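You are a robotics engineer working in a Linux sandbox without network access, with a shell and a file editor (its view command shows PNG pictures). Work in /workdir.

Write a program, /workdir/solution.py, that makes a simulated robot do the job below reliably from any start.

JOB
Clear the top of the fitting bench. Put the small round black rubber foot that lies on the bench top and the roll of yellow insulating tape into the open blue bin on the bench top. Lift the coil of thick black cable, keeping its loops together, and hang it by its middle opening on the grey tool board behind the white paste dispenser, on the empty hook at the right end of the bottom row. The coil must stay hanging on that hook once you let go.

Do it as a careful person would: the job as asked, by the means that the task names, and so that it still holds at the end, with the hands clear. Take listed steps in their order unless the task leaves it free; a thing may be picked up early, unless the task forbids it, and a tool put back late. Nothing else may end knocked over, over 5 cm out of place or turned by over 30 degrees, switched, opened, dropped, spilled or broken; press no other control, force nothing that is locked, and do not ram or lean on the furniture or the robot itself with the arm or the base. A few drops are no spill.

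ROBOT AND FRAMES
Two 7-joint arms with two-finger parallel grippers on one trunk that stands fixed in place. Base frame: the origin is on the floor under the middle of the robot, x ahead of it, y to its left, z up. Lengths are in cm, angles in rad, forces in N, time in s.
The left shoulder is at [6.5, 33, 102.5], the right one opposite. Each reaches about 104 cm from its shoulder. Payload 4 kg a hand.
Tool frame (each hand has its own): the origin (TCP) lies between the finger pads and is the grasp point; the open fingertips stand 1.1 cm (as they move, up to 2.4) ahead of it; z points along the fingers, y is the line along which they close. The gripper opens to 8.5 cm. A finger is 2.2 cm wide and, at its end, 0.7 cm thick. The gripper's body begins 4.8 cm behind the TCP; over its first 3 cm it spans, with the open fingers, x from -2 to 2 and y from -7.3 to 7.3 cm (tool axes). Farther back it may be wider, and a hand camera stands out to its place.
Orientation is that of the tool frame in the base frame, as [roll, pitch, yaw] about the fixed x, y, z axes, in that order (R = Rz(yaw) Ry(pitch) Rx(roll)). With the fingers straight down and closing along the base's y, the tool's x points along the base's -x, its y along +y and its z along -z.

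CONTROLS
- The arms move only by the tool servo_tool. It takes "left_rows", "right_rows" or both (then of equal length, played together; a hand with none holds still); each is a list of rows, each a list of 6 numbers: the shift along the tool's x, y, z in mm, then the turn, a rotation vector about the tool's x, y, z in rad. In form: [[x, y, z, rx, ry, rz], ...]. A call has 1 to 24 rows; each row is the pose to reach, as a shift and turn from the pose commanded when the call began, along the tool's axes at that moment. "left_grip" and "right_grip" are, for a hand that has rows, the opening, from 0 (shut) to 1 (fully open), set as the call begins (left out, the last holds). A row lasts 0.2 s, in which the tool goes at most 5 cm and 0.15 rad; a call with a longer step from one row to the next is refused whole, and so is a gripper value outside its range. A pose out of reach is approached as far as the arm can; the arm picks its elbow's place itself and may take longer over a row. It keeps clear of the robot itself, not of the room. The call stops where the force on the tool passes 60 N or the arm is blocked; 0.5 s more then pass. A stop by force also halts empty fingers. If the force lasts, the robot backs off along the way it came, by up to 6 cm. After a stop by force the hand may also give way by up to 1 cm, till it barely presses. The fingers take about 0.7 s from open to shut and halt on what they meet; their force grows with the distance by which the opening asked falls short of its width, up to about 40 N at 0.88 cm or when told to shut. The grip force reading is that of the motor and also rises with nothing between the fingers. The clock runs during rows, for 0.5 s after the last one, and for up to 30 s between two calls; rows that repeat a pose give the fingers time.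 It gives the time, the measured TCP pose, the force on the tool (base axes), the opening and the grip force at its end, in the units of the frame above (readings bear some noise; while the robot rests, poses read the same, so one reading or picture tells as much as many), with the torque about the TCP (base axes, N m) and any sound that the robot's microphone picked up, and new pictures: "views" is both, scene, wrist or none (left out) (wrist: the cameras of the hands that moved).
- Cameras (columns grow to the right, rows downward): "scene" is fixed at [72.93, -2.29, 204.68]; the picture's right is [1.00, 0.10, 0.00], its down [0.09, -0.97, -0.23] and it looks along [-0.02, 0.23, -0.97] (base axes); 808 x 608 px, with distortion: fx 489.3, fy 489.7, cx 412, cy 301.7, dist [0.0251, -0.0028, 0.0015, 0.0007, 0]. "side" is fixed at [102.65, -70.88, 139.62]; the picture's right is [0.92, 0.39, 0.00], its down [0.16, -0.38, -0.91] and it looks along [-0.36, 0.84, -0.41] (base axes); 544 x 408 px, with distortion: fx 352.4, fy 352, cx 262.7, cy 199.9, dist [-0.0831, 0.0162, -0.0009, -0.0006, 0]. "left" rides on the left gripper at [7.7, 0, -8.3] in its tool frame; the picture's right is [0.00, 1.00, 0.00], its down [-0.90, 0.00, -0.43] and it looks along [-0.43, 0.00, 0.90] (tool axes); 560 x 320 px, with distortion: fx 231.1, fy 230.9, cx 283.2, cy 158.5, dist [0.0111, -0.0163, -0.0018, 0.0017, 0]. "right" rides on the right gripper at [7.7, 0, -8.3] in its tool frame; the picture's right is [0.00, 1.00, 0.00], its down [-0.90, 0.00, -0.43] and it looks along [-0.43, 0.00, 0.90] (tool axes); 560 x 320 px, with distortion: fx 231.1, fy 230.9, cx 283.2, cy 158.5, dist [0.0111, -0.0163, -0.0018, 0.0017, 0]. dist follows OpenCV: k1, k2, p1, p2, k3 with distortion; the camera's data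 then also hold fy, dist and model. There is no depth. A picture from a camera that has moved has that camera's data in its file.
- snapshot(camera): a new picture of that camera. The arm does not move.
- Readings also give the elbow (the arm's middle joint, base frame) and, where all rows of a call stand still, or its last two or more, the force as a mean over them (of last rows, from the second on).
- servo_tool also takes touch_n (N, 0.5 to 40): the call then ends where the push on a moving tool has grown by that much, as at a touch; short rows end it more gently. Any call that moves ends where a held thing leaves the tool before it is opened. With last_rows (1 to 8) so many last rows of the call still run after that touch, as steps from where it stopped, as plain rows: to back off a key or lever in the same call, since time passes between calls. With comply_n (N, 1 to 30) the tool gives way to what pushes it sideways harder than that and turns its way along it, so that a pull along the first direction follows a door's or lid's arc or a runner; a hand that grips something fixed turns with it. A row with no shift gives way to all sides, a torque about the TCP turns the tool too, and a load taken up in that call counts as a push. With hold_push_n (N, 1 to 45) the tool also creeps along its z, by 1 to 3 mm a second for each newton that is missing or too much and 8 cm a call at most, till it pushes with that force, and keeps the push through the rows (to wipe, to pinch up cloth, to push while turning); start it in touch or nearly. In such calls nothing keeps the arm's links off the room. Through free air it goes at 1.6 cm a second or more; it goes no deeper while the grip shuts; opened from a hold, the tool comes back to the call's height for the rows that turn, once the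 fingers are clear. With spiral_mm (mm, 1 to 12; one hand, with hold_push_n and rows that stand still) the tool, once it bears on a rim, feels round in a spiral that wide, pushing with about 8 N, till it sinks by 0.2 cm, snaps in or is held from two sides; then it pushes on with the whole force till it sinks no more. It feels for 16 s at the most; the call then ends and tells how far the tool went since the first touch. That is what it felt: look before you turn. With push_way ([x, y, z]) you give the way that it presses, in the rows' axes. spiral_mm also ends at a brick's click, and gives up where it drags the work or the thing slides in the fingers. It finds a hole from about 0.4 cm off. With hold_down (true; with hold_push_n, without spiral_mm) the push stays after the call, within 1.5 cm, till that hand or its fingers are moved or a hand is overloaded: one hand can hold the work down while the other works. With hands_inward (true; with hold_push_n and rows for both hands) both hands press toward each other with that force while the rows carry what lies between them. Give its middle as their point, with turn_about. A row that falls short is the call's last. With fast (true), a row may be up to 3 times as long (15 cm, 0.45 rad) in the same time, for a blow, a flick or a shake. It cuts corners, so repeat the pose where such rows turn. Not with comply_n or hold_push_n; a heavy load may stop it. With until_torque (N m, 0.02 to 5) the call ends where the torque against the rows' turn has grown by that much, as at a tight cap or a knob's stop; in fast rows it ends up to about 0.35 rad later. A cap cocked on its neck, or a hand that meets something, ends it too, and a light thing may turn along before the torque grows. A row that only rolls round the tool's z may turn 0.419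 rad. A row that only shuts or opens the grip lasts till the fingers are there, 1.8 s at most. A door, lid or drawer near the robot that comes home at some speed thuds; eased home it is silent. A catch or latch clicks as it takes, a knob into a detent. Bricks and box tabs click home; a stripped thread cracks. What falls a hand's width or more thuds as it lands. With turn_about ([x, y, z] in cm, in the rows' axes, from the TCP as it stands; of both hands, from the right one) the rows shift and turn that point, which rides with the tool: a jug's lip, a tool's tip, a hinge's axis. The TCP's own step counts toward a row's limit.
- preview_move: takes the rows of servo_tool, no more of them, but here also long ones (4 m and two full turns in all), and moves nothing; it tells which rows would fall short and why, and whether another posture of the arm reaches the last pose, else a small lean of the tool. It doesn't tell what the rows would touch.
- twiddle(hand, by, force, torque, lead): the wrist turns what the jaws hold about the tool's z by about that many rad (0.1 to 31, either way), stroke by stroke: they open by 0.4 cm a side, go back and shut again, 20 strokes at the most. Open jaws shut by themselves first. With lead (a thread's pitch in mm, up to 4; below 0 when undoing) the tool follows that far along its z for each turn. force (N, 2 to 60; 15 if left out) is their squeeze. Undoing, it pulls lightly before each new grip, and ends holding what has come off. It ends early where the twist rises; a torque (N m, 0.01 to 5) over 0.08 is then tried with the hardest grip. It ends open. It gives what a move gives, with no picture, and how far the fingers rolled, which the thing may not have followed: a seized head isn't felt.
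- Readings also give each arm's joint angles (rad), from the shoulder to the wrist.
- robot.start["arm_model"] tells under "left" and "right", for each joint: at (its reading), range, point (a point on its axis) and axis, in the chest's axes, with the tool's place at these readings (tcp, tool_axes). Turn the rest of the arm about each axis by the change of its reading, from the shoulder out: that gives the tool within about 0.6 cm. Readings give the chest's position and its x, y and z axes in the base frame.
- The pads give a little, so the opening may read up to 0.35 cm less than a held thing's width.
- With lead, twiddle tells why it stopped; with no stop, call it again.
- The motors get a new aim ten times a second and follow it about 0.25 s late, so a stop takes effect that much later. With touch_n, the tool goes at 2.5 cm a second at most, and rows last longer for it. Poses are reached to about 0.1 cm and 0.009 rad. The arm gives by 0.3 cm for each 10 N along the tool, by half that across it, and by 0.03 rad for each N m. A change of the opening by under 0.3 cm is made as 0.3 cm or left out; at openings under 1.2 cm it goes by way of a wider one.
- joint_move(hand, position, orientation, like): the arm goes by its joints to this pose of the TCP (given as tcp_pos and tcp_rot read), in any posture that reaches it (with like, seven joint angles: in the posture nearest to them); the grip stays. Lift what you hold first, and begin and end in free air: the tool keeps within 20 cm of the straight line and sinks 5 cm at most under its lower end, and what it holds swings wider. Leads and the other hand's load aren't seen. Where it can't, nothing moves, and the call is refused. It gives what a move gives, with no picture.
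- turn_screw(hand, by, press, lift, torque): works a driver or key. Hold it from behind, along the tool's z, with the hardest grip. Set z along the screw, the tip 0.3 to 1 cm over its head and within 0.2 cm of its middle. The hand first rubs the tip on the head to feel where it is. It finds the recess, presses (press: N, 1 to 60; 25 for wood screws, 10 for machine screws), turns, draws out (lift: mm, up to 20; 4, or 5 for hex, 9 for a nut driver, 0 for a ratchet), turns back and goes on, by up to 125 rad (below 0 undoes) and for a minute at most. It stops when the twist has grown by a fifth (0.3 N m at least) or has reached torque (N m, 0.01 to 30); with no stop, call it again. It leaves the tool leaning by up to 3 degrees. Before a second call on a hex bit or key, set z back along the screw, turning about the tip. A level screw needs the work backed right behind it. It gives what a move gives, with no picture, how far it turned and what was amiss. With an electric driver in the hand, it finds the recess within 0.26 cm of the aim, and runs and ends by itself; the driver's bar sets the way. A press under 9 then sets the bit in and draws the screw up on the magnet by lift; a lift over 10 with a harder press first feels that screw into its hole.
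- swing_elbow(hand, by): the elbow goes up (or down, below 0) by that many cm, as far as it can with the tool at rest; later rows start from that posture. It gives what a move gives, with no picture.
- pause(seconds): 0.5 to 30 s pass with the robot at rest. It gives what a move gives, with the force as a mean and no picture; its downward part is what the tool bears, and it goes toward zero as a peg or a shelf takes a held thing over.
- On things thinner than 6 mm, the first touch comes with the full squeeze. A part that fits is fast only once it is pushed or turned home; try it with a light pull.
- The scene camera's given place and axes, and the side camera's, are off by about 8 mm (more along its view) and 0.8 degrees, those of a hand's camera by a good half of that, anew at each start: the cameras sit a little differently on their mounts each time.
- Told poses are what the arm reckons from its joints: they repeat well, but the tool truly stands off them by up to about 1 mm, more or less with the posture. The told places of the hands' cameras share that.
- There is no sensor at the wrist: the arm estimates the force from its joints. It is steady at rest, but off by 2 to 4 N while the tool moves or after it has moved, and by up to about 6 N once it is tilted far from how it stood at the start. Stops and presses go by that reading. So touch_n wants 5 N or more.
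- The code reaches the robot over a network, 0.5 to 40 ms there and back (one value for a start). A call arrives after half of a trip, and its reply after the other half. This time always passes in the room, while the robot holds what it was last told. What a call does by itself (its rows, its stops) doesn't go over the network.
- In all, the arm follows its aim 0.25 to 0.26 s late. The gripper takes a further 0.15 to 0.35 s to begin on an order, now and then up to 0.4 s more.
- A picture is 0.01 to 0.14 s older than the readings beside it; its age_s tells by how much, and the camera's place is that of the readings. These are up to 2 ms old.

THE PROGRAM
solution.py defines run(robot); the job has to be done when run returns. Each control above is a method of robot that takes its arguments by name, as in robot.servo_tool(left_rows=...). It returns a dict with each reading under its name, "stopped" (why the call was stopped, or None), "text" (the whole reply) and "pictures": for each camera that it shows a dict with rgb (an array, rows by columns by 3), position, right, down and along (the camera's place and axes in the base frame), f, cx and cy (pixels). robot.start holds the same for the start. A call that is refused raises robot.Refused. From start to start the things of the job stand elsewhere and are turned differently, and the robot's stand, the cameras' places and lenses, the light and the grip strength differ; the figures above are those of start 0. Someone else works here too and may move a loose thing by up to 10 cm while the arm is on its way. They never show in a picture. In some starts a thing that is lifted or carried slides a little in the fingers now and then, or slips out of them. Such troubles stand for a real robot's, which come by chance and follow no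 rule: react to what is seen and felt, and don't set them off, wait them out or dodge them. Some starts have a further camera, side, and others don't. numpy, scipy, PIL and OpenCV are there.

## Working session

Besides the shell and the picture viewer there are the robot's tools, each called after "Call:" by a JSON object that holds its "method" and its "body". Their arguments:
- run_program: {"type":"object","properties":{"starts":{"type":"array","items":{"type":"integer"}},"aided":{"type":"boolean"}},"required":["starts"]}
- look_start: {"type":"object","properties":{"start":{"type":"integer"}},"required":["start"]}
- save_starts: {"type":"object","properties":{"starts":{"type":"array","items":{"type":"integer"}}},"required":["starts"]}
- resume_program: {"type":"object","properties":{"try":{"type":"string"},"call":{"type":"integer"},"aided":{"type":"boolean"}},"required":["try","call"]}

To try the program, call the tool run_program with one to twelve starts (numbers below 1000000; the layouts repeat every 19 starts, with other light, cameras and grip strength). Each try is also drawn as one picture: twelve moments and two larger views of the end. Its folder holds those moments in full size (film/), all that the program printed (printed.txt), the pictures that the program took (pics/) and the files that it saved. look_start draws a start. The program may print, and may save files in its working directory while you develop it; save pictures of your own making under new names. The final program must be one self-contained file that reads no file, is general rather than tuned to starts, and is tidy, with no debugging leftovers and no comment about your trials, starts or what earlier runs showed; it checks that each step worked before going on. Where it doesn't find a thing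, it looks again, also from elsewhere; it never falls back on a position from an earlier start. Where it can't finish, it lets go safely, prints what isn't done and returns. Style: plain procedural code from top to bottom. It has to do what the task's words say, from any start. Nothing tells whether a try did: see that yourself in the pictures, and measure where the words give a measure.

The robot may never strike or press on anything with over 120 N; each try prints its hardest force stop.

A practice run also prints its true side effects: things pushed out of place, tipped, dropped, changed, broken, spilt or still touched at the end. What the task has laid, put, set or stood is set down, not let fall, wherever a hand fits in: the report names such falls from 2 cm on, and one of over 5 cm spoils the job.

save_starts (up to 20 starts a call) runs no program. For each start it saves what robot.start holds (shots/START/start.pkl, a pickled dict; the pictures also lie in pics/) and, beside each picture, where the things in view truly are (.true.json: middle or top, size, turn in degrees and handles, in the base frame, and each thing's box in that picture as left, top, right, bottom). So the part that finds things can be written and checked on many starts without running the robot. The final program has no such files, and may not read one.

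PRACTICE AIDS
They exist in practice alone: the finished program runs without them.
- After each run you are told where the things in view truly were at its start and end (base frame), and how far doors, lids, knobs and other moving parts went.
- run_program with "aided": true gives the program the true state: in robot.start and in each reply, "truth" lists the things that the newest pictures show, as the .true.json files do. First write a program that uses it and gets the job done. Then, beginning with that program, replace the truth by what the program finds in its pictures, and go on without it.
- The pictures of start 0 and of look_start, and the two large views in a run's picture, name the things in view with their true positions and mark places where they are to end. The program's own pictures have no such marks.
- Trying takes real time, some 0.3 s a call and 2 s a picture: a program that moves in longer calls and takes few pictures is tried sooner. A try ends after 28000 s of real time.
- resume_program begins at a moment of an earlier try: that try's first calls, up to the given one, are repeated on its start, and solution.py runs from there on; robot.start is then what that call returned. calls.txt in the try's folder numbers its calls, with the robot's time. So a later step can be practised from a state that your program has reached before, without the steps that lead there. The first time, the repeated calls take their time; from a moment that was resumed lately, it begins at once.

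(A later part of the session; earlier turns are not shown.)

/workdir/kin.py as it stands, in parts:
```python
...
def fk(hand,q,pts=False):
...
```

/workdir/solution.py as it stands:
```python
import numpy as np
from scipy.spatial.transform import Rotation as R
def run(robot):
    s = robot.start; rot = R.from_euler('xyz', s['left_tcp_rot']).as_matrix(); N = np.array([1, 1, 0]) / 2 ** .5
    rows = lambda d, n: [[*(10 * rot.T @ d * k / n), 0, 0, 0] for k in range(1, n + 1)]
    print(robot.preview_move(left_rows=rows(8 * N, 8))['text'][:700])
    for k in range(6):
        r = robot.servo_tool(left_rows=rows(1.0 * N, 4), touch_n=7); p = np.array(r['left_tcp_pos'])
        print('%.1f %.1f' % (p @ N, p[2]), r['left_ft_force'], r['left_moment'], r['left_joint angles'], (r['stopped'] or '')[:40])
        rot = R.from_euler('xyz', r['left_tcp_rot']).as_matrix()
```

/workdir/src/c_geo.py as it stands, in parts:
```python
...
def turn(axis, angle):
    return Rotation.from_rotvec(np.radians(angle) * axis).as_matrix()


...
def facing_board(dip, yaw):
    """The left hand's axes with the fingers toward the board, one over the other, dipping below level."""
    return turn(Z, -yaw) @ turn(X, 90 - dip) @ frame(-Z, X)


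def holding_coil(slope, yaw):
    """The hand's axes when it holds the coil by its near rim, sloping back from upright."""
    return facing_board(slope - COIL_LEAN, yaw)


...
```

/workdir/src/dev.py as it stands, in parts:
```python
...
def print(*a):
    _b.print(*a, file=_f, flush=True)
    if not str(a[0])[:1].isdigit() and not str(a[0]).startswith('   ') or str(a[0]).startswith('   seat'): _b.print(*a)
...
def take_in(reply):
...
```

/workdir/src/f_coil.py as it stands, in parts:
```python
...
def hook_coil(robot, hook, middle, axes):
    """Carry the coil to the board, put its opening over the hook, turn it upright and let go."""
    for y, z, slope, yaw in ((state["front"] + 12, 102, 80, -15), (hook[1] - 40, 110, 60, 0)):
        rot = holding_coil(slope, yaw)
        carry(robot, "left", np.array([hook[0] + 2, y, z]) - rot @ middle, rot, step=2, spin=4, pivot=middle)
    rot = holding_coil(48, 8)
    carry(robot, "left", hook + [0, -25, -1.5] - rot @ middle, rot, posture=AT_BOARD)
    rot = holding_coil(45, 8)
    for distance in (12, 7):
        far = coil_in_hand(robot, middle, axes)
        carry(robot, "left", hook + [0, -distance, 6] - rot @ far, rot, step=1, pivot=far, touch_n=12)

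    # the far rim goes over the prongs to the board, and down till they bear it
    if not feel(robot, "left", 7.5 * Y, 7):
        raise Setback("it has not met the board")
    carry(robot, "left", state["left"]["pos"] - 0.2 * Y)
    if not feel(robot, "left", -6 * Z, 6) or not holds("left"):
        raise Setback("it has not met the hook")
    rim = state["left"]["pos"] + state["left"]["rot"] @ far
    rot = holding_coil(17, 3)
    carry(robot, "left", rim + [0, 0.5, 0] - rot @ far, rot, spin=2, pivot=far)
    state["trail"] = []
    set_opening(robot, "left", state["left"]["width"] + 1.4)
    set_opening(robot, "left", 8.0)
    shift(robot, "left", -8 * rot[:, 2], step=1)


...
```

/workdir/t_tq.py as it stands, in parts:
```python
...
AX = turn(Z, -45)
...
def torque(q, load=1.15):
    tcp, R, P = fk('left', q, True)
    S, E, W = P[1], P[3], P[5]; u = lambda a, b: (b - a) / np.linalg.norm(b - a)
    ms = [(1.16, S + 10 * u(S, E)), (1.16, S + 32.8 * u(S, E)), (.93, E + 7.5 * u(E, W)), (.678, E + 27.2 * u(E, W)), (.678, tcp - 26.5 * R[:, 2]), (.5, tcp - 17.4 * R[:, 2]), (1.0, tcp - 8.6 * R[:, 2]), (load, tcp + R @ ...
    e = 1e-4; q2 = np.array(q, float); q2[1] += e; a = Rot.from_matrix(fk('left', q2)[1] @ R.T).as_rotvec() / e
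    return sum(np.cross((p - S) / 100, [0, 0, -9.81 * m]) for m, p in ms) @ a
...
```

```bash
cd /workdir && cat src/b_see.py src/e_small.py
```

```text
# ---------------------------------------------------------------- pictures

def project(picture, points):
    """Columns and rows at which the points appear; far outside where they cannot."""
    offset = points - picture["position"]
    depth = np.maximum(offset @ picture["along"], 1e-3)
    u, v = offset @ picture["right"] / depth, offset @ picture["down"] / depth
    k1, k2, p1, p2, k3 = picture.get("dist", np.zeros(5))
    r2 = u * u + v * v
    gain = 1 + r2 * (k1 + r2 * (k2 + r2 * k3))
    column = picture["cx"] + picture["f"] * (u * gain + 2 * p1 * u * v + p2 * (r2 + 2 * u * u))
    row = picture["cy"] + picture.get("fy", picture["f"]) * (v * gain + p1 * (r2 + 2 * v * v) + 2 * p2 * u * v)
    return np.where((r2 < 2.5)[..., None], np.stack([column, row], -1), -1e3).astype(np.float32)


def colour_map(picture, colour):
    """How much each pixel has of the colour, from 0 to 1."""
    rgb = cv2.GaussianBlur(picture["rgb"].astype(np.float32), (0, 0), 0.6) + 4
    red, green, blue = np.moveaxis(rgb, -1, 0)
    if colour == "black":
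        value = rgb.max(axis=2)
        dark = np.log(0.8 * np.percentile(value, 70) / value) / 0.6
        amount = np.minimum(dark, (1.85 - value / rgb.min(axis=2)) / 0.4)
    elif colour == "green":
        amount = (green / np.maximum(red, blue) - 1.1) / 0.15
    elif colour == "yellow":
        amount = (np.minimum(red, 1.15 * green) / blue - 1.3) / 0.5
    elif colour == "blue":
        amount = (blue / np.maximum(red, 0.7 * green) - 1.45) / 0.5
    else:
        amount = (red / np.maximum(green, blue) - 1.4) / 0.5
    return np.clip(amount, 0, 1).astype(np.float32)


def plane_grid(centre, half, scale, axes=(X, Y)):
    """Points of a plane round centre, scale of them to the cm."""
    u, v = np.meshgrid(*(np.arange(-round(h * scale), round(h * scale) + 1) / scale
                         for h in np.broadcast_to(half, 2)))
    return centre + u[..., None] * axes[0] + v[..., None] * axes[1]


def flatten(picture, layer, grid):
    """The layer's values at the grid's points, and which points are in plain view."""
    pixels = project(picture, grid)
    return (cv2.remap(layer, pixels, None, cv2.INTER_LINEAR),
            cv2.remap(picture["clear"], pixels, None, cv2.INTER_NEAREST))


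def mean_under(values, seen, mask):
    """Mean of the seen values under the mask at each place, and the share that is seen."""
    kernel = (mask / mask.sum()).astype(np.float32)
    share = cv2.filter2D(seen, -1, kernel, borderType=cv2.BORDER_CONSTANT)
    total = cv2.filter2D(values * seen, -1, kernel, borderType=cv2.BORDER_CONSTANT)
    return total / np.maximum(share, 0.05), share


def outline(name, yaw, scale, eye):
    """Masks of a thing's body and of the band round it, as seen from eye (which counts from the thing)."""
    grid = plane_grid(np.zeros(3), THINGS[name]["span"], scale) @ turn(Z, yaw)
    u, v, _ = np.moveaxis(grid, -1, 0)
    r = np.hypot(u, v)
    if name == "foot":
        return r < 1.45, (r > 1.8) & (r < 2.8)
    if name == "tape":
        return (r > 2.1) & (r < 3.1), (r < 1.0) | (r > 3.35) & (r < 4.35)
    if name == "coil":
        outward = grid[..., :2] / COIL_AXES ** 2 + 1e-9
        steep = np.linalg.norm(outward, axis=2)
        size = np.hypot(u / COIL_AXES[0], v / COIL_AXES[1]) + 1e-9
        sight = grid - eye @ turn(Z, yaw)
        slant = np.hypot(1, (sight[..., :2] * outward).sum(axis=2) / steep / eye[2])
        off = np.abs(size - 1) * size / steep / slant
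        return (off < 1.9) & (r > 3), (off > 2.0) & (off < 3.4)
    off = np.maximum(np.abs(u) - BIN_HALF[0], np.abs(v) - BIN_HALF[1])
    return (off < 0) & (off > -2.5), (off > 0) & (off < 2)


def best_match(picture, layers, name, centre, half, scale, yaws, axes):
    """Score, place and yaw of the best fit of a thing's outline in a plane.

    The first layer counts for it within the outline, the second against it round the outline.
    """
    span = THINGS[name]["span"]
    grid = plane_grid(centre, np.add(half, span), scale, axes)
    inside, outside = (flatten(picture, layer, grid) for layer in layers)
    inner = np.s_[round(span * scale):-round(span * scale)]
    eye = np.array([*axes, np.cross(*axes)]) @ (picture["position"] - centre)
    best = (-1.0, centre, 0.0)
    for yaw in yaws:
        body_mask, band_mask = outline(name, yaw, scale, eye)
        body, body_seen = mean_under(*inside, body_mask)
        band, band_seen = mean_under(*outside, band_mask)
        score = np.where(np.minimum(body_seen, band_seen) > 0.45, body - band, -1)[inner, inner]
        peak = np.unravel_index(np.argmax(score), score.shape)
        if score[peak] > best[0]:
            best = (float(score[peak]), grid[inner, inner][peak], yaw)
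    return best


def find(picture, name, centre, half, axes=(X, Y), yaws=range(-90, 90, 10), proof=1.0):
    """Place and yaw of a thing within half of centre, in the plane of the axes; or None.

    A thing that lies just where it is expected needs less proof.
    """
    thing = THINGS[name]
    layer = colour_map(picture, thing["colour"])
    # the tape's hole is dark and round too
    layers = (layer, 2 * layer + colour_map(picture, "yellow") if name == "foot" else layer)
    small = thing["span"] < 8
    _, place, yaw = best_match(picture, layers, name, centre, half, 4 if small else 1.5, [0] if small else yaws, axes)
    yaws = [0] if small else yaw + np.arange(-8, 9, 2)
    score, place, yaw = best_match(picture, layers, name, place, 1, 12 if small else 4, yaws, axes)
    if np.linalg.norm(place - centre) < 1:
        proof = min(proof, 0.65)
    return dict(place=place, yaw=yaw, score=score) if score > proof * thing["sure"] else None


def find_bench(picture):
    """Heading of the bench's front edge, and its distance and the back edge's from the robot; or None."""
    grid = plane_grid(np.array([70.0, 0.0, BENCH_TOP]), 110, 2)
    green, _ = flatten(picture, colour_map(picture, "green"), grid)
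    mask = cv2.morphologyEx((green > 0.5).astype(np.uint8), cv2.MORPH_OPEN, np.ones((5, 5), np.uint8))
    top = grid[mask > 0]
    if len(top) < 4000:
        return None
    best = (0,)
    for heading in np.arange(-90, 90, 0.25):
        depth = top[::3] @ turn(Z, heading) @ Y
        front, back = np.percentile(depth, [0.3, 99.7])
        best = max(best, (1 / (back - front), heading, front, back))
    _, heading, front, back = best
    return (heading, front, back) if front + back > 0 else (heading + 180, -back, -front)


def mask_fingers(picture, hand):
    """Mark what the fingers hide in their camera's picture."""
    tip, inside = fingertip(hand["width"]), hand["width"] / 2
    finger = ((tip + 0.15, 1.25, -0.15, 0.95), (tip - 4.2, 1.25, -0.15, 1.5))
    linkage = ((tip - 3.8, 1.8, 0.0, 1.9), (tip - 5.8, 1.8, -1.2, 4.0))
    for side, part in itertools.product((1, -1), (finger, linkage)):
        corners = np.array([[sign * x, side * (inside + y), z] for z, x, *ys in part for y in ys for sign in (1, -1)])
        pixels = project(picture, hand["pos"] + corners @ hand["rot"].T)
        cv2.fillConvexPoly(picture["clear"], cv2.convexHull(pixels[pixels[:, 0] > -1e3].astype(np.int32)), 0)


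def room_gauge(picture, name, found):
    """A function that tells how far points stay from what stands round a thing.

    A patch that is not bench counts as about as high as it is wide.
    """
    scale, half = 4, 30
    grid = plane_grid(found["place"], half, scale)
    layer = np.max([colour_map(picture, colour) for colour in ("black", "blue", "yellow", "red")], axis=0)
    values, seen = flatten(picture, layer, grid)
    own = outline(name, found["yaw"], scale, picture["position"] - found["place"])[0].astype(np.uint8)
    own = cv2.dilate(np.pad(own, (len(grid) - len(own)) // 2), disc(1.6 * scale))
    plug = flatten(picture, colour_map(picture, "red"), grid)[0] > 0.6
    taken = ((values * seen > 0.6) & (own == 0) | plug) & (grid[..., 1] > state["front"] + 1.5)
    gaps = [(cv2.distanceTransform(1 - cv2.morphologyEx(taken.astype(np.uint8), cv2.MORPH_OPEN, disc(width * scale)),
                                   cv2.DIST_L2, 5) / scale, BENCH_TOP + height)
            for width, height in ((0.3, 1.0), (1.4, 4.5), (6.0, 9.6))]

    def room(points):
        column, row = np.clip((points - grid[0, 0])[:, :2] * scale + 0.5, 0, len(grid) - 1).astype(int).T
        return min(np.maximum(gap[row, column], points[:, 2] - top).min() for gap, top in gaps)
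    return room


def disc(size):
    return cv2.getStructuringElement(cv2.MORPH_ELLIPSE, (int(size) | 1,) * 2)


def find_hook(picture, centre, half, proof=1.0):
    """The lowest hook at the board's right end: where its bright plate shows in the upright plane through centre."""
    scale = 5
    grid = plane_grid(centre, np.add(half, 6), scale, (X, Z))
    grey, seen = flatten(picture, cv2.cvtColor(picture["rgb"], cv2.COLOR_RGB2GRAY), grid)
    shine = grey / np.maximum(cv2.medianBlur(grey, 8 * scale + 1), 20).astype(np.float32)
    u, _, v = np.abs(np.moveaxis(plane_grid(np.zeros(3), 6, scale, (X, Z)), -1, 0))
    off = np.maximum(u - 1.8, v - 1.4)
    bright = np.clip((shine - 1.1) / 0.25, 0, 1)
    plate, plate_seen = mean_under(bright, seen, off < 0)
    band, band_seen = mean_under(bright, seen, (off > 0.2) & (off < 2.5))
    score = np.where((plate_seen > 0.9) & (band_seen > 0.9), plate - 2 * band, 0)

    # the board is told from the wall by its holes, which lie on every side of a hook
    dents = cv2.morphologyEx(grey, cv2.MORPH_BLACKHAT, disc(2 * scale)) / np.maximum(grey, 20)
    holes = np.clip(dents / 0.15 - 0.5, 0, 1).astype(np.float32)
    sides = [mean_under(holes, seen, np.roll(off < 0, int(4.2 * scale) * sign, axis))[0]
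             for axis in (0, 1) for sign in (1, -1)]
    score[np.sort(sides, axis=0)[1] < 0.02] = 0
    inner = np.s_[6 * scale:-6 * scale]
    peaks = ((score > 0.38 * proof) & (score == cv2.dilate(score, disc(6 * scale))))[inner, inner]
    places = grid[inner, inner][peaks]
    if not len(places):
        return None
    places = places[places[:, 0] > places[:, 0].max() - 8]
    return places[np.argmin(places[:, 2])]


def ring_gauge(picture):
    """A function that tells, for a coil's middle and axes, how well it fits the picture's black.

    It gives the black that the bundle explains less the rest that it covers, and
    how much blacker the bundle is than the band beside it.
    """
    rows, columns = np.mgrid[3:picture["rgb"].shape[0]:7, 3:picture["rgb"].shape[1]:7]
    rows, columns = (index[picture["clear"][rows, columns] > 0] for index in (rows, columns))
    black = np.minimum(1.6 * np.maximum(colour_map(picture, "black"), colour_map(picture, "red")), 1)[rows, columns]
    rays = (picture["along"] + np.outer(columns - picture["cx"], picture["right"]) / picture["f"]
            + np.outer(rows - picture["cy"], picture["down"]) / picture["f"])
    slant = np.linalg.norm(rays, axis=1)
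    rays, weight = rays / slant[:, None], slant ** -1.5
    rim = np.array([coil_rim(angle)[0] for angle in range(0, 360, 8)])

    def gauge(middle, axes):
        points = middle + rim @ axes.T - picture["position"]
        off = np.sqrt(np.maximum((points ** 2).sum(axis=1) - np.maximum(rays @ points.T, 0) ** 2, 0).min(axis=1))
        body = np.clip((2.5 - off) / 0.6, 0, 1)
        band = (1 - body) * np.clip((4.2 - off) / 0.6, 0, 1)
        return (weight * (2 * black - 1)) @ body, black @ body / (body.sum() + 1) - black @ band / (band.sum() + 1)
    return gauge


# ---------------------------------------------------------------- searching

def view_from_above(robot, hand, place):
    """A picture of the hand's camera from high above a place, or from as near as the arm gets."""
    withdraw(robot, hand)
    rot = leaning(0, 12) if hand == "left" else leaning(10, 28)
    pos = np.array([place[0] + 1, max(place[1], state["front"] + 3) - 7, 106.0 if hand == "left" else 101.0])
    while wrist_distance(hand, pos, rot) > 71 and pos[1] > 30:
        pos -= [0.5, 1, 0]
    if state[hand]["width"] < 8:
        set_opening(robot, hand, 8.5)
    if np.linalg.norm(pos - state[hand]["pos"]) > 2 or np.trace(state[hand]["rot"].T @ rot) < 2.99:
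        swing(robot, hand, pos, rot, OVER_BENCH[hand])
    return look(robot, hand)


def find_on_bench(picture, name, place=None, half=None, **options):
    """Find a thing that lies on the bench: near a place, or else anywhere before the robot."""
    if place is None:
        depth = 44 if name != "coil" else state["back"] - state["front"]
        place, half = (35, state["front"] - 1 + depth / 2), (60, depth / 2)
        options["proof"] = 0.65
    return find(picture, name, np.array([place[0], place[1], BENCH_TOP + THINGS[name]["height"]]), half, **options)


def places_to_look(robot, hand, name):
    """Where a thing was last seen, where the scene camera sees it, and then all along the bench."""
    if name in state["places"]:
        yield state["places"][name]
        park(robot, hand)
    seen = find_on_bench(look(robot, "scene"), name)
    if seen:
        yield seen["place"]
    for x in (5, 20) if hand == "left" else (15, 35, 55):
        yield np.array([x, state["front"] + 10])


def search(robot, hand, name):
    """Find a thing, and end with the hand's camera above it."""
    for place in places_to_look(robot, hand, name):
        found = find_on_bench(view_from_above(robot, hand, place), name, place, 16)
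        if found and np.linalg.norm(found["place"][:2] - place[:2]) > 5:
            found = find_on_bench(view_from_above(robot, hand, found["place"]), name, found["place"], 6)
        if found:
            state["places"][name] = found["place"]
            return found
    raise Trouble(f"the {name} is nowhere to be seen")


# ---------------------------------------------------------------- foot and tape

def in_bin(picture, name, box):
    """Where a thing lies in the bin, or None."""
    found = find(picture, name, box["place"] * [1, 1, 0] + (BIN_FLOOR + THINGS[name]["height"]) * Z, 12)
    if found and np.all(np.abs((found["place"] - box["place"]) @ turn(Z, box["yaw"]))[:2] < BIN_HALF - 1):
        return found["place"]
    return None


def plan_drop(name, box, others, leans):
    """Where in the bin to set a thing down, and how to hold the hand, so that it clears the walls and the others.

    The first thing goes to the left, which leaves the middle for the second.
    """
    radius = THINGS[name]["radius"]
    skin = hand_points(2 * radius + 0.8)
    along = turn(Z, box["yaw"])
    floor = box["place"] * [1, 1, 0] + BIN_FLOOR * Z
    spots = list(itertools.product(range(-5, 7), np.arange(-0.5, 6.7 - radius))) if others else [(-4, 0), (-4, 1)]
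    best = None
    for azimuth, lean in itertools.product(range(-10, 51, 10), leans):
        rot = leaning(azimuth - box["yaw"], lean)
        offset = pinch_offset(name, rot)
        for a, b in spots:
            spot = floor + along @ [a, b, 0]
            if wrist_distance("right", spot + offset, rot) > LONGEST_REACH:
                continue
            points = spot + offset + skin @ rot.T
            inside = (points - floor) @ along
            to_walls = np.min(BIN_HALF - 0.7 - np.abs(inside[:, :2]), axis=1)
            room = np.maximum(to_walls, inside[:, 2] - BIN_DEPTH).min()
            merit = min(room, 1.3) - 0.005 * lean - 0.03 * abs(a)
            for other, size in others:
                fingers = np.linalg.norm((points[inside[:, 2] < 2.5] - other)[:, :2], axis=1).min()
                merit -= 2 * max(1.2 + size - min(fingers + 0.5, np.linalg.norm((spot - other)[:2]) - radius), 0)
            if best is None or merit > best["merit"]:
                best = dict(merit=merit, pos=spot + offset, rot=rot, lean=lean, room=room)
    if best is None:
        raise Setback("the bin is out of reach")
    return best


def plan_pinch(name, found, lean):
    """The hand's axes and opening that take a small thing with the most room round the fingers."""
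    room = room_gauge(state["pictures"]["right"], name, found)
    base = found["place"] * [1, 1, 0] + BENCH_TOP * Z
    best = None
    for azimuth, play in itertools.product(range(-50, 81, 10), (2.3, 1.5)):
        rot, opening = leaning(azimuth, lean), 2 * THINGS[name]["radius"] + play
        pos = base + pinch_offset(name, rot)
        if 27 < wrist_distance("right", pos, rot) < LONGEST_REACH:
            merit = min(room(pos + hand_points(opening) @ rot.T), 1.5) + 0.5 * play - 0.006 * abs(azimuth - 10)
            if best is None or merit > best[0]:
                best = (merit, rot, opening)
    if best is None:
        raise Trouble(f"the {name} is out of reach")
    return best[1:]


def pick_small(robot, name, found, lean):
    """Take the foot or the tape off the bench, keeping an eye on it on the way down."""
    rot, opening = plan_pinch(name, found, lean)
    place = found["place"]
    grasp = place * [1, 1, 0] + BENCH_TOP * Z + pinch_offset(name, rot)
    swing(robot, "right", grasp + 16 * Z, rot, OVER_BENCH["right"])
    for height, tolerance in ((8, 2.0), (3, 1.2), (0, 0.7)):
        move(robot, "right", grasp + height * Z, rot, step=2 if height else 0.5, opening=opening, touch_n=8)
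        seen = find_on_bench(look(robot, "right"), name, place, 3)
        if not seen or np.linalg.norm(seen["place"] - place) > tolerance:
            raise Setback(f"the {name} is no longer where it was")
        grasp, place = grasp + seen["place"] - place, seen["place"]
    set_opening(robot, "right", 0)
    state["trail"] = [state["right"]]
    if not 1.0 < state["right"]["width"] < 2 * THINGS[name]["radius"] + 0.6:
        raise Setback(f"the fingers have missed the {name}")
    carry(robot, "right", state["right"]["pos"] + 1.5 * Z, step=1)


def drop_in_bin(robot, name, box, others, lean):
    """Carry what the right hand holds into the bin, and set it down on the floor."""
    x, y, _ = state["right"]["pos"]
    carry(robot, "right", np.array([x, max(y, min(y + 4, state["front"] + 7)), 92]), step=2)
    plan = plan_drop(name, box, others, [lean])
    carry(robot, "right", plan["pos"] + [0, -2.5, 11], plan["rot"], step=2.5)
    picture = look(robot, "right")
    picture["clear"] *= colour_map(picture, THINGS[name]["colour"]) < 0.3
    seen = find_on_bench(picture, "bin", box["place"], 10, yaws=[box["yaw"]], proof=0.65)
    if not seen or np.linalg.norm(seen["place"] - box["place"]) > 3:
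        raise Setback("the bin is no longer where it was")
    carry(robot, "right", plan["pos"] + [0, -0.5, 4], step=1.5, touch_n=8)
    carry(robot, "right", plan["pos"] + 1.6 * Z, step=0.5, touch_n=8)
    feel(robot, "right", -(2.9 if plan["room"] > 0.6 else 1.0 + min(plan["room"], 0)) * Z, 5, step=0.15)
    state["trail"] = []
    set_opening(robot, "right", state["right"]["width"] + 1.0)
    move(robot, "right", plan["pos"] + [0, -0.3, 4], step=1)
    move(robot, "right", plan["pos"] + [0, -3, 12], step=2)


def put_in_bin(robot, name):
    """Put the foot or the tape into the bin, until it is seen to lie there."""
    for attempt in range(ATTEMPTS + 1):
        try:
            box = search(robot, "right", "bin")
            content = {thing: in_bin(state["pictures"]["right"], thing, box) for thing in ("foot", "tape")}
            if content[name] is not None:
                return
            if attempt < ATTEMPTS:
                others = [(place, THINGS[thing]["radius"]) for thing, place in content.items() if place is not None]
                lean = plan_drop(name, box, others, range(26, 51, 3))["lean"]
                pick_small(robot, name, search(robot, "right", name), lean)
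                drop_in_bin(robot, name, box, others, lean)
        except Setback as setback:
            print(f"{name}: {setback}")
            let_go(robot, "right")
    raise Trouble(f"the {name} would not go into the bin")
```

```bash
cd /workdir && cat src/dev.py mk.sh sm.sh t_tq.py kin.py; ls runs | tail -20
```

```text
# ======== practice harness ========
import pickle as _pk, sys as _sys
np.set_printoptions(precision=1, suppress=True, linewidth=200)
_G = [0]; _TX = ['']; _Q = []; _T = {}; _L = []; _N = dict(foot='rubber foot', tape='insulating tape', coil='tied cable coil', bin='parts bin')
import builtins as _b; _f = open('trace.txt', 'w')
def print(*a):
    _b.print(*a, file=_f, flush=True)
    if not str(a[0])[:1].isdigit() and not str(a[0]).startswith('   ') or str(a[0]).startswith('   seat'): _b.print(*a)
_take_in = take_in; _find = find; _run = run; _calls = [0]
def _tr(name):
    t = _T.get(_N[name]); return None if t is None else state['axes'].T @ t['centre']
def take_in(reply):
    old = {h: state.get(h) for h in ('left', 'right')}
    r = _take_in(reply); _calls[0] += 1; _TX[0] = reply.get('text', ''); _G[0] = reply.get('left_grip_force', _G[0])
    before = {n: _tr(n) for n in _N}
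    for t in reply.get('truth', []): _T[t['name']] = t
    f = _sys._getframe(1); names = []
    while f and len(names) < 6: names.append(f.f_code.co_name); f = f.f_back
    k = min([i for i, n in enumerate(names) if n not in ('drive', 'move', 'shift', 'feel', 'swing', 'carry', 'look', 'set_opening')]); who = names[k] + '/' + names[max(k - 1, 0)]
    for cam in reply.get('pictures', {}):
        p = state['pictures'][cam]; p['id'] = len(_L); _L.append(dict(cam=cam, who=who, pic=p, truth=dict(_T), hand=state.get(cam), axes=state['axes'], front=state.get('front')))
    if 'left_joint angles' in reply: _Q.append((_calls[0] - 1, who, reply['left_joint angles'], reply['right_joint angles']))
    for h in ('left', 'right'):
        if h + '_tcp_pos' in reply and old[h] and (np.abs(old[h]['pos'] - state[h]['pos']).max() >.15 or abs(old[h]['width'] - state[h]['width']) > .1 or np.abs(old[h]['rot'] - state[h]['rot']).max() > .01):
            s = state[h]
            print('%d %.0f %s %s' % (_calls[0] - 1, reply['time_s'], who, h[0]), s['pos'], 'z', np.array2string(s['rot'][:, 2], precision=2), 'F', s['force'], 'w', s['width'], 'g%.0f' % reply[h + '_grip_force'], 'q', np.array(reply[h + '_joint angles']), 'Ez %.0f' % reply[h + '_elbow'][2], (r or '')[:75])
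    for n in _N:
        if before[n] is not None and np.linalg.norm(_tr(n) - before[n]) > .25: print('      true', n, _tr(n), 'tilt', _T[_N[n]]['tilt'], 'yaw', _T[_N[n]]['yaw'], ('tool %s' % (state['left']['rot'].T @ (_tr(n) - state['left']['pos']))) if n == 'coil' else '')
    return r
def find(picture, name, *a, **k):
    r = _find(picture, name, *a, **k); t = _tr(name)
    print('   find', name, 'pic', picture.get('id'), None if r is None else '%s s%.2f yaw %d' % (r['place'], r['score'], r['yaw']), '' if r is None or t is None else 'err %s' % (r['place'] - t))
    return r
def _wrap(fn):
    def g(*a, **k):
        r = fn(*a, **k); print('   ', fn.__name__, 'pos %s lean %d room %.1f' % (r['pos'], r['lean'], r['room']) if isinstance(r, dict) else '', 'z', np.array2string((r['rot'] if isinstance(r, dict) else r[0] if r[0].ndim == 2 else r[1])[:, 2], precision=2)); return r
    return g
plan_coil_grasp = _wrap(plan_coil_grasp); plan_drop = _wrap(plan_drop); plan_pinch = _wrap(plan_pinch)
def run(robot):
    try: _run(robot)
    finally:
        _pk.dump(_L, open('log.pkl', 'wb')); _pk.dump((_Q, robot.start['arm_model'], state['axes']), open('q.pkl', 'wb'))
_bo = bundle_offset
def bundle_offset(picture, middle, axes, rim, across):
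    r = _bo(picture, middle, axes, rim, across)
    print('   bundle pic', picture.get('id'), r if r is None else '%.1f' % r, '%.2f' % ring_gauge(picture)(middle + (r or 0) * across, axes)[1]); return r
_sh = survey_hook
def survey_hook(robot):
    h = _sh(robot); ht = min((4.4, 9.4, 14.4, 19.4), key=lambda t: abs(t - (turn(Z, 45) @ state['axes'] @ h)[0]))
    print('   hook', h, 'err', h - state['axes'].T @ turn(Z, -45) @ [ht, 122.0, 118.3]); return h
_run2 = run
def run(robot):
    _run2(robot); take_in(robot.pause(seconds=1))
    if 'tied cable coil' in _T: print('END coil', turn(Z, 45) @ _T['tied cable coil']['centre'], _T['tied cable coil']['tilt'])

_cih = coil_in_hand
def coil_in_hand(robot, middle, axes):
    r = _cih(robot, middle, axes); print('   inhand far', r); return r
_sc = seat_coil
def seat_coil(robot, hook):
    _sc(robot, hook); print('   seat', state['left']['pos'] - hook)
_pc = pick_coil
def pick_coil(robot, found):
    r = _pc(robot, found); a = np.degrees(np.arctan2(*(r[1].T @ (COIL_HOLD - r[0]))[1::-1]))
    print('grip at %.0f w %.2f > %.2f g%.0f' % (a, state['trail'][0]['width'], state['left']['width'], _G[0])); return r

_dr = drive
def drive(robot, hand, pos, rot, **k):
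    r = _dr(robot, hand, pos, rot, **k); e = state[hand]['pos'] - pos
    if not r and np.linalg.norm(e) > .8: print('SHORT', e, _TX[0][:_TX[0].find('time_s')][:260])
    return r
#!/bin/bash
# usage: mk.sh runfile [dev]
cd /workdir; cat src/a_head.py src/c_geo.py src/b_see.py src/d_move.py src/e_small.py $(ls src/f_coil.py 2>/dev/null) src/$1.py ${2:+src/dev.py} > solution.py; python -m pyflakes solution.py 2>/dev/null | head; python -c "import solution"
#!/bin/bash
# compact trace: sm.sh run [pattern]
sed -E 's/ q \[[^]]*\] Ez [0-9]+//; s/stopped in row ([0-9]+) \([a-z]+ hand\): /STOP\1 /; s/ +/ /g' runs/$1/trace.txt | grep -v -E "None $|view_from_above|survey_hook" | cut -c1-${2:-130}
from kin import *
import itertools
np.set_printoptions(precision=2, suppress=True)
exec(''.join(open(f'src/{n}.py').read() for n in ('a_head', 'c_geo')))
AX = turn(Z, -45)
def parts(q):
    tcp, R, P = fk('left', q, True); return tcp, R, P
def torque(q, load=1.15):
    tcp, R, P = fk('left', q, True)
    S, E, W = P[1], P[3], P[5]; u = lambda a, b: (b - a) / np.linalg.norm(b - a)
    ms = [(1.16, S + 10 * u(S, E)), (1.16, S + 32.8 * u(S, E)), (.93, E + 7.5 * u(E, W)), (.678, E + 27.2 * u(E, W)), (.678, tcp - 26.5 * R[:, 2]), (.5, tcp - 17.4 * R[:, 2]), (1.0, tcp - 8.6 * R[:, 2]), (load, tcp + R @ [0, -10.4, 0.8])]
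    e = 1e-4; q2 = np.array(q, float); q2[1] += e; a = Rot.from_matrix(fk('left', q2)[1] @ R.T).as_rotvec() / e
    return sum(np.cross((p - S) / 100, [0, 0, -9.81 * m]) for m, p in ms) @ a
if __name__ == '__main__':
    for q in ([-0.023, 0.808, 0.466, 0.836, -0.026, 0.74, 1.161], [-0.047, 0.843, 0.456, 0.78, -0.035, 0.764, 1.171], [0, .8, .5, 1.1, .4, .3, .7], [-0.3, 0.7, 0.3, 1., 0., 0.6, 1.3]):
        print(AX.T @ fk('left', q)[0], '%.1f' % torque(q), AX.T @ fk('left', q, True)[2][3])
    for lean, slope, yaw in ((4, 45, 8), (4, 45, 16), (4, 45, 0), (4, 35, 8), (4, 55, 8), (4, 60, 8), (4, 65, 8), (10, 45, 8), (20, 45, 8)):
        R = facing_board(slope - lean, yaw); far = turn(X, -lean) @ [0, -20.8, 0] + .45 * Z
        p = np.array([18.4, 119.0, 124.5]) - R @ far; out = []
        for q3 in (0, .45, .8, 1.2, 1.6):
            def f(x):
                q = np.r_[x[:2], q3, x[2:]]; a, b = fk('left', q); return np.r_[a - AX @ p, 30 * Rot.from_matrix((AX @ R).T @ b).as_rotvec()]
            r = least_squares(f, [0, .8 + q3 / 3, .9, 0, .7, 1.1]); q = np.r_[r.x[:2], q3, r.x[2:]]
            out.append('%.1f(Ez%.0f)' % (torque(q), fk('left', q, True)[2][3][2]))
        print(lean, slope, yaw, p, 'q4 %.2f' % q[3], out)
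import pickle,numpy as np
from scipy.spatial.transform import Rotation as Rot
from scipy.optimize import least_squares
D=pickle.load(open('/workdir/shots/0/start.pkl','rb'))
M=D['arm_model']; CH=np.array([0,0,102.48])
N=np.array([1,1,0])/2**.5; T=np.array([1,-1,0])/2**.5; Z=np.array([0,0,1.])
def B(n,t,z): return n*N+t*T+z*Z
def nt(p): p=np.array(p); return np.round([p@N,p@T,p[2]],2)
def fk(hand,q,pts=False):
    m=M[hand]; R=np.eye(3); p=np.zeros(3); P=[]
    for i in range(7):
        a=np.array(m['axis'][i]); a=a/np.linalg.norm(a); c=np.array(m['point'][i])
        P.append(R@c+p+CH)
        Ri=Rot.from_rotvec(a*(q[i]-m['at'][i])).as_matrix()
        p=R@(c-Ri@c)+p; R=R@Ri
    tcp=R@np.array(m['tcp'])+p+CH; Rt=R@np.array(m['tool_axes']).T
    return (tcp,Rt,P) if pts else (tcp,Rt)
def frame(z,x):
    z=np.array(z,float); z/=np.linalg.norm(z); x=np.array(x,float); x=x-z*(x@z); x/=np.linalg.norm(x)
    return np.column_stack([x,np.cross(z,x),z])
def ik(hand,p,R,q0,w=0.02):
    rg=np.array(M[hand]['range']); q0=np.array(q0,float)
    def f(q):
        a,b=fk(hand,q); return np.r_[a-p,30*Rot.from_matrix(R.T@b).as_rotvec(),w*(q-q0)]
    r=least_squares(f,np.clip(q0,rg[:,0]+1e-3,rg[:,1]-1e-3),bounds=(rg[:,0],rg[:,1]))
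    return r.x,np.linalg.norm(r.fun[:6])
if __name__=='__main__':
    np.set_printoptions(precision=2,suppress=True)
    for h in ('left','right'):
        print(h,fk(h,np.zeros(7),True))
    # candidates
    for h,p,R,q0 in [
      ('left',B(60,0,115),frame(-Z,N),[0,0.3,0,1.3,0,1.5,0]),
      ('left',B(60,0,115),frame(-Z,N),[0,-0.3,0,1.3,0,1.5,0]),
      ('left',B(95,19,120),frame(N,Z),[0,0.7,0,1.3,0,0,0]),
      ('right',B(55,35,105),frame(-Z+.7*N,N),[0.6,0.5,0,1.,0,1.,0]),
      ('right',B(62,70,82),frame(-Z+.8*N+.3*T,N),[0.4,1.3,0,.3,0,1.,0]),
      ]:
        q,e=ik(h,p,R,q0); print(h,q,e,[nt(x) for x in fk(h,q,True)[2][3:6:2]])
028_start34
028_start35
028_start36
029_start20
029_start21
029_start22
029_start23
029_start27
029_start28
029_start30
029_start31
030_start27
031_start27
032_start14
032_start21
032_start27
032_start28
033_start14
033_start21
034_start14
```

```bash
cd /workdir && grep -v -E "None $|view_from_above|survey_hook" runs/033_start14/trace.txt | cut -c1-220 | tail -48; cat runs/033_start14/calls.txt | cut -c1-110 | sed -n 15,45p
```

```text
18 45 pick_coil/drive l [20.6 61.7 84.9] z [-0.07 -0.   -1.  ] F [0.4 0.1 0.6] w 6.63 g0 q [ 0.6  0.9  0.9  1.4 -0.6  1.2 -0.4] Ez 129 
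   bundle pic 14 0.1 0.53
20 47 pick_coil/drive l [20.3 61.7 80.5] z [-0.07 -0.   -1.  ] F [ 0.6 -1.1 -0.6] w 6.63 g0 q [ 0.5  0.9  0.8  1.5 -0.7  1.1 -0.4] Ez 128 
   bundle pic 15 0.1 0.54
22 50 pick_coil/set_opening l [20.8 61.7 80.6] z [-0.05  0.   -1.  ] F [4.7 2.5 0.3] w 3.59 g26 q [ 0.5  0.9  0.8  1.5 -0.7  1.1 -0.4] Ez 128 
23 52 pick_coil/set_opening l [20.8 61.7 80.6] z [-0.05  0.01 -1.  ] F [-0.6  1.3  0.3] w 4.52 g0 q [ 0.6  0.9  0.8  1.5 -0.7  1.1 -0.4] Ez 128 
24 54 pick_coil/set_opening l [20.8 61.7 80.6] z [-0.04  0.01 -1.  ] F [-0.8  0.9  0.3] w 3.51 g27 q [ 0.5  0.9  0.8  1.5 -0.7  1.  -0.4] Ez 128 
25 59 pick_coil/carry l [20.7 61.8 90.5] z [-0.07 -0.   -1.  ] F [  1.4  -0.6 -10.4] w 3.51 g27 q [ 0.6  0.8  0.9  1.4 -0.5  1.3 -0.5] Ez 132 
      true coil [10.3 61.3 91.4] tilt 2 yaw 136.0 tool [ -0.2 -10.5  -0.2]
grip at -0 w 3.51 > 3.51 g27
26 64 hook_coil/carry l [ 23.2  50.4 100.6] z [-0.06  0.23 -0.97] F [  0.8   0.7 -10.7] w 3.51 g26 q [ 0.9  0.5  0.7  1.5 -0.1  1.2  0.3] Ez 140 
      true coil [ 20.4  60.1 103.3] tilt 11 yaw 60.0 tool [ -0.2 -10.4  -0.2]
27 67 hook_coil/carry l [ 20.5  73.1 105.1] z [-0.    0.56 -0.83] F [  0.4   1.1 -12.3] w 3.51 g26 q [0.6 0.5 0.7 1.4 0.1 0.9 0.7] Ez 139 
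      true coil [ 20.4  81.7 111.1] tilt 32 yaw 44.0 tool [ -0.1 -10.5  -0.1]
28 69 hook_coil/carry l [ 17.4  89.3 110.6] z [ 0.1   0.71 -0.7 ] F [  0.1   0.1 -11.4] w 3.51 g26 q [0.2 0.6 0.6 1.3 0.1 0.7 1. ] Ez 138 
      true coil [ 18.4  96.5 118.2] tilt 43 yaw 36.0 tool [ -0.1 -10.5  -0.1]
   fit [-1.   3.9  2.1 -0.4 -1.1] 0.86
   inhand far [ -1.1 -20.7   1.1]
30 74 hook_coil/carry l [ 17.5  95.9 110.3] z [ 0.1   0.75 -0.66] F [  1.1   0.  -12.3] w 3.51 g26 q [0.1 0.7 0.5 1.1 0.  0.6 1.1] Ez 135 
      true coil [ 18.3 102.6 118.3] tilt 47 yaw 37.0 tool [ -0.2 -10.4  -0.2]
   fit [-1.2  3.3  2.  -0.6 -1.2] 0.86
   inhand far [ -1.1 -20.7   1.1]
32 78 hook_coil/carry l [ 17.7 100.9 110.3] z [ 0.11  0.75 -0.65] F [  0.4   0.  -12.9] w 3.51 g27 q [ 0.   0.8  0.5  0.9 -0.   0.7  1.2] Ez 132 
      true coil [ 18.5 107.6 118.3] tilt 47 yaw 37.0 tool [ -0.2 -10.5  -0.1]
33 82 hook_coil/feel l [ 18.  105.7 105.1] z [ 0.08  0.74 -0.67] F [ 1.2  4.  -8.4] w 3.39 g27 q [-0.1  0.9  0.4  0.7 -0.   0.8  1.2] Ez 127 stopped in row 21 (left hand): the force on the tool changed by as much as 
      true coil [ 19.1 112.  113.3] tilt 49 yaw 35.0 tool [ -0.  -10.4  -0.7]
35 84 hook_coil/feel l [ 18.  105.5 104.9] z [ 0.09  0.75 -0.65] F [-0.7  1.7 -8.1] w 3.39 g27 q [-0.1  0.9  0.5  0.8 -0.   0.7  1.1] Ez 127 stopped in row 4 (left hand): the force on the tool changed by as much as w
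36 88 hook_coil/carry l [ 19.9 114.4 100.6] z [ 0.06  0.98 -0.21] F [-1.4  1.8  1.5] w 3.39 g27 q [ 0.1  1.3  1.1  0.8 -0.   0.2  0.5] Ez 112 
      true coil [ 19.8 116.  110.9] tilt 78 yaw 45.0 tool [ -0.1 -10.4  -0.7]
37 91 hook_coil/set_opening l [ 19.9 114.4 100.2] z [ 0.06  0.98 -0.2 ] F [ 0.5 -0.3 -0.8] w 4.76 g0 q [ 0.1  1.3  1.1  0.8 -0.1  0.1  0.5] Ez 111 
      true coil [ 19.6 116.4 110.9] tilt 81 yaw 33.0 tool [ -0.4 -10.9  -0.3]
38 93 hook_coil/set_opening l [ 19.9 114.4 100.2] z [ 0.06  0.98 -0.2 ] F [ 0.4 -0.4 -0.8] w 8.07 g0 q [ 0.1  1.3  1.1  0.8 -0.1  0.1  0.5] Ez 111 
39 96 hook_coil/shift l [ 19.6 106.5 101. ] z [ 0.06  0.98 -0.2 ] F [-0.2  1.3 -2.4] w 8.07 g0 q [ 0.3  1.3  1.2  1.2 -0.  -0.   0.5] Ez 115 
SHORT [ 0.1 -0.1 -0.9] 
40 97 coil_hangs/shift l [ 19.6 105.3 101.1] z [ 0.06  0.98 -0.2 ] F [ 0.6  1.1 -1.5] w 8.07 g0 q [ 0.4  1.3  1.2  1.2 -0.  -0.   0.5] Ez 115 
41 99 coil_hangs/move l [ 20.5  90.4 112.9] z [ 0.14  0.99 -0.08] F [-0.2 -0.4 -2.4] w 8.5 g0 q [ 0.8  1.1  1.4  1.7 -0.  -0.2  0.5] Ez 122 
   find coil pic 18 [ 18.8 117.8 110.3] s0.68 yaw 78 err [-0.8  1.5 -0.6]
43 102 seat_coil/move l [ 18.2 109.3 122. ] z [ 0.14  0.99 -0.  ] F [ 0.6  0.6 -2.1] w 0.0 g22 q [ 0.2  1.   1.2  1.1  0.1 -0.1  0.5] Ez 124 
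44 108 seat_coil/feel l [ 18.3 114.1 122. ] z [ 0.14  0.99 -0.  ] F [ 1.8  0.3 -2.7] w 0.0 g21 q [0.1 1.1 1.  0.8 0.1 0.  0.6] Ez 122 
45 111 seat_coil/feel l [ 18.8 115.7 121.9] z [ 0.14  0.99 -0.01] F [ 0.4 -3.5  0.5] w 0.0 g22 q [0.  1.1 1.  0.7 0.2 0.1 0.6] Ez 121 stopped in row 13 (left hand): the force on the tool changed by as much as 
      true coil [ 18.9 116.9 110.2] tilt 77 yaw 11.0 tool [-0.2 11.7  1.3]
   seat [ 0.3 -6.7  2.9]
46 114 coil_hangs/shift l [ 18.8 105.4 122. ] z [ 0.14  0.99 -0.01] F [ 0.6  1.8 -1.7] w 0.0 g22 q [ 0.4  1.   1.2  1.2  0.1 -0.1  0.5] Ez 125 
47 116 coil_hangs/move l [ 20.6  90.3 113. ] z [ 0.14  0.99 -0.09] F [ 0.6  0.1 -0.4] w 8.5 g0 q [ 0.8  1.1  1.4  1.7  0.  -0.2  0.5] Ez 122 
   find coil pic 19 [ 18.1 117.8 109.4] s0.68 yaw 72 err [-0.7  0.9 -0.8]
49 119 withdraw/drive l [ 23.5  66.5 113. ] z [ 0.14  0.99 -0.09] F [ 0.7  1.1 -2.3] w 8.5 g0 q [ 1.4  1.2  1.7  2.  -0.1  0.1  0.5] Ez 118 
hangs
END coil [ 19.9 116.7 110.2] 77
15 42.0 s servo_tool
16 42.0 s snapshot
17 44.6 s servo_tool
18 44.7 s snapshot
19 47.3 s servo_tool
20 47.3 s snapshot
21 49.7 s servo_tool
22 52.1 s servo_tool
23 54.0 s servo_tool
24 58.7 s servo_tool
25 63.8 s servo_tool
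26 67.3 s servo_tool
27 69.0 s joint_move
28 69.0 s snapshot
29 73.8 s servo_tool
30 73.8 s snapshot
31 77.5 s servo_tool
32 82.2 s servo_tool
33 83.1 s servo_tool
34 84.5 s servo_tool
35 88.3 s servo_tool
36 91.2 s servo_tool
37 93.3 s servo_tool
38 95.8 s servo_tool
39 97.0 s servo_tool
40 99.1 s servo_tool
41 99.1 s snapshot
42 102.3 s servo_tool
43 107.6 s servo_tool
44 110.8 s servo_tool
45 113.7 s servo_tool
```

```bash
cd /workdir && cat > t_tq2.py <<'E'
from t_tq import *
def seg(a,b,c,d):
    s=np.linspace(0,1,40)[:,None]; A=a+(b-a)*s; C=c+(d-c)*s
    return np.linalg.norm(A[:,None]-C[None],axis=2).min()
for ht in (19.4,9.4,4.4):
  for lean, slope, yaw in ((4,45,8),(4,40,8),(4,40,14),(4,35,14),(4,17,3)):
    R = facing_board(slope - lean, yaw); far = turn(X, -lean) @ [0, -20.8, 0] + .45 * Z
    p = np.array([ht-.5, 119.5, 124.5 if slope>20 else 121]) - R @ far; out = []
    for q3 in (.45, .8, 1.2, 1.5,1.8):
        def f(x):
            q = np.r_[x[:2], q3, x[2:]]; a, b = fk('left', q); return np.r_[a - AX @ p, 30 * Rot.from_matrix((AX @ R).T @ b).as_rotvec()]
        r = least_squares(f, [0, .8 + q3 / 3, .9, 0, .7, 1.1]); q = np.r_[r.x[:2], q3, r.x[2:]]
        P=[AX.T@x for x in fk('left',q,True)[2]]
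        gap=min(seg(P[3],P[5],np.array([ht-19.4,80,100]),np.array([ht-19.4,80,130])),seg(P[5],p,np.array([ht-19.4,80,100]),np.array([ht-19.4,80,130])))
        out.append('%.1f E(%.0f,%.0f,%.0f) gap%.0f' % (torque(q), *P[3],gap))
    print(ht,lean, slope, yaw, 'W',P[5].round(0), out)
E
python t_tq2.py
```

```text
19.4 4 45 8 W [ 14.  81. 130.] ['36.5 E(1,53,130) gap12', '35.9 E(4,52,128) gap12', '35.4 E(8,51,125) gap13', '35.4 E(10,52,122) gap13', '35.7 E(11,53,118) gap13']
19.4 4 40 8 W [ 13.  81. 127.] ['36.5 E(1,52,130) gap12', '35.7 E(5,51,128) gap13', '35.0 E(9,50,124) gap13', '34.9 E(11,50,120) gap13', '35.3 E(13,52,116) gap13']
19.4 4 40 14 W [ 10.  82. 127.] ['36.1 E(-0,52,131) gap8', '35.3 E(4,51,129) gap9', '34.6 E(8,51,125) gap9', '34.6 E(11,51,121) gap10', '35.0 E(12,53,116) gap10']
19.4 4 35 14 W [  9.  82. 124.] ['36.3 E(0,53,130) gap8', '35.5 E(4,51,128) gap9', '34.6 E(9,50,124) gap9', '34.5 E(12,51,119) gap10', '34.9 E(13,52,114) gap10']
19.4 4 17 3 W [ 17.  83. 108.] ['39.1 E(6,56,120) gap15', '38.1 E(10,54,118) gap16', '37.1 E(14,52,113) gap17', '36.7 E(15,51,108) gap17', '36.8 E(15,52,103) gap17']
9.4 4 45 8 W [  4.  81. 130.] ['33.9 E(-4,51,134) gap13', '33.0 E(0,50,132) gap13', '32.2 E(5,50,128) gap14', '32.1 E(8,51,124) gap14', '32.7 E(10,53,119) gap14']
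9.4 4 40 8 W [  3.  81. 127.] ['34.0 E(-3,51,134) gap13', '33.0 E(1,50,132) gap13', '32.0 E(7,50,127) gap14', '31.9 E(10,51,123) gap14', '32.5 E(12,53,117) gap14']
9.4 4 40 14 W [ -0.  82. 127.] ['34.0 E(-5,52,134) gap9', '33.0 E(-0,51,132) gap10', '32.1 E(5,51,128) gap10', '32.0 E(8,52,123) gap10', '32.6 E(10,54,117) gap10']
9.4 4 35 14 W [ -1.  82. 124.] ['34.3 E(-5,52,133) gap9', '33.2 E(0,51,131) gap10', '32.2 E(6,51,127) gap10', '32.1 E(10,52,121) gap10', '32.7 E(11,54,115) gap10']
9.4 4 17 3 W [  7.  83. 108.] ['36.9 E(2,56,125) gap16', '35.6 E(7,54,121) gap17', '34.2 E(12,53,115) gap17', '33.8 E(14,52,109) gap17', '34.0 E(14,53,102) gap17']
4.4 4 45 8 W [ -1.  81. 130.] ['33.0 E(-6,51,135) gap13', '32.0 E(-2,50,133) gap14', '31.1 E(4,50,129) gap14', '31.0 E(7,52,125) gap14', '31.7 E(9,54,119) gap14']
4.4 4 40 8 W [ -2.  81. 127.] ['33.1 E(-6,51,135) gap13', '32.0 E(-1,50,133) gap14', '30.9 E(5,50,129) gap14', '30.8 E(8,51,124) gap14', '31.5 E(10,54,117) gap14']
4.4 4 40 14 W [ -5.  82. 127.] ['33.3 E(-7,52,135) gap9', '32.3 E(-3,51,133) gap10', '31.3 E(3,52,129) gap10', '31.2 E(7,53,124) gap10', '31.9 E(9,56,117) gap10']
4.4 4 35 14 W [ -6.  82. 124.] ['33.6 E(-7,52,134) gap9', '32.5 E(-2,52,132) gap10', '31.5 E(4,52,127) gap10', '31.4 E(8,53,122) gap10', '32.0 E(10,56,115) gap10']
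4.4 4 17 3 W [  2.  83. 108.] ['36.1 E(-0,57,126) gap17', '34.7 E(5,55,123) gap17', '33.3 E(11,54,116) gap17', '32.8 E(13,54,109) gap17', '33.1 E(13,54,102) gap17']
```

View /workdir/start0/pics/000_side.png

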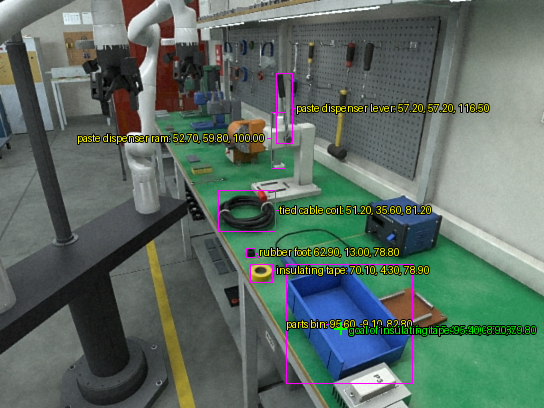

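```bash
cd /workdir && python - <<'E'
s=open('src/f_coil.py').read()
s=s.replace('''    rot = holding_coil(45, 8)
    for distance in (12, 7):
''','''    # with the elbow swung aside, the shoulder bears the load at full stretch
    take_in(robot.swing_elbow(hand="left", by=-10))
    rot = holding_coil(41, 9)
    for distance in (12, 7):
''')
open('src/f_coil.py','w').write(s)
E
grep -n "swing_elbow\|def " smoke.py | head -30
```

```text
7:    def __init__(s, n):
9:    def reply(s, **k):
12:    def snapshot(s, camera): return s.reply(pictures={camera: s.start['pictures'][camera]})
13:    def joint_move(s, hand, position, orientation, like):
15:    def pause(s, seconds): return s.reply()
16:    def servo_tool(s, **k):
```

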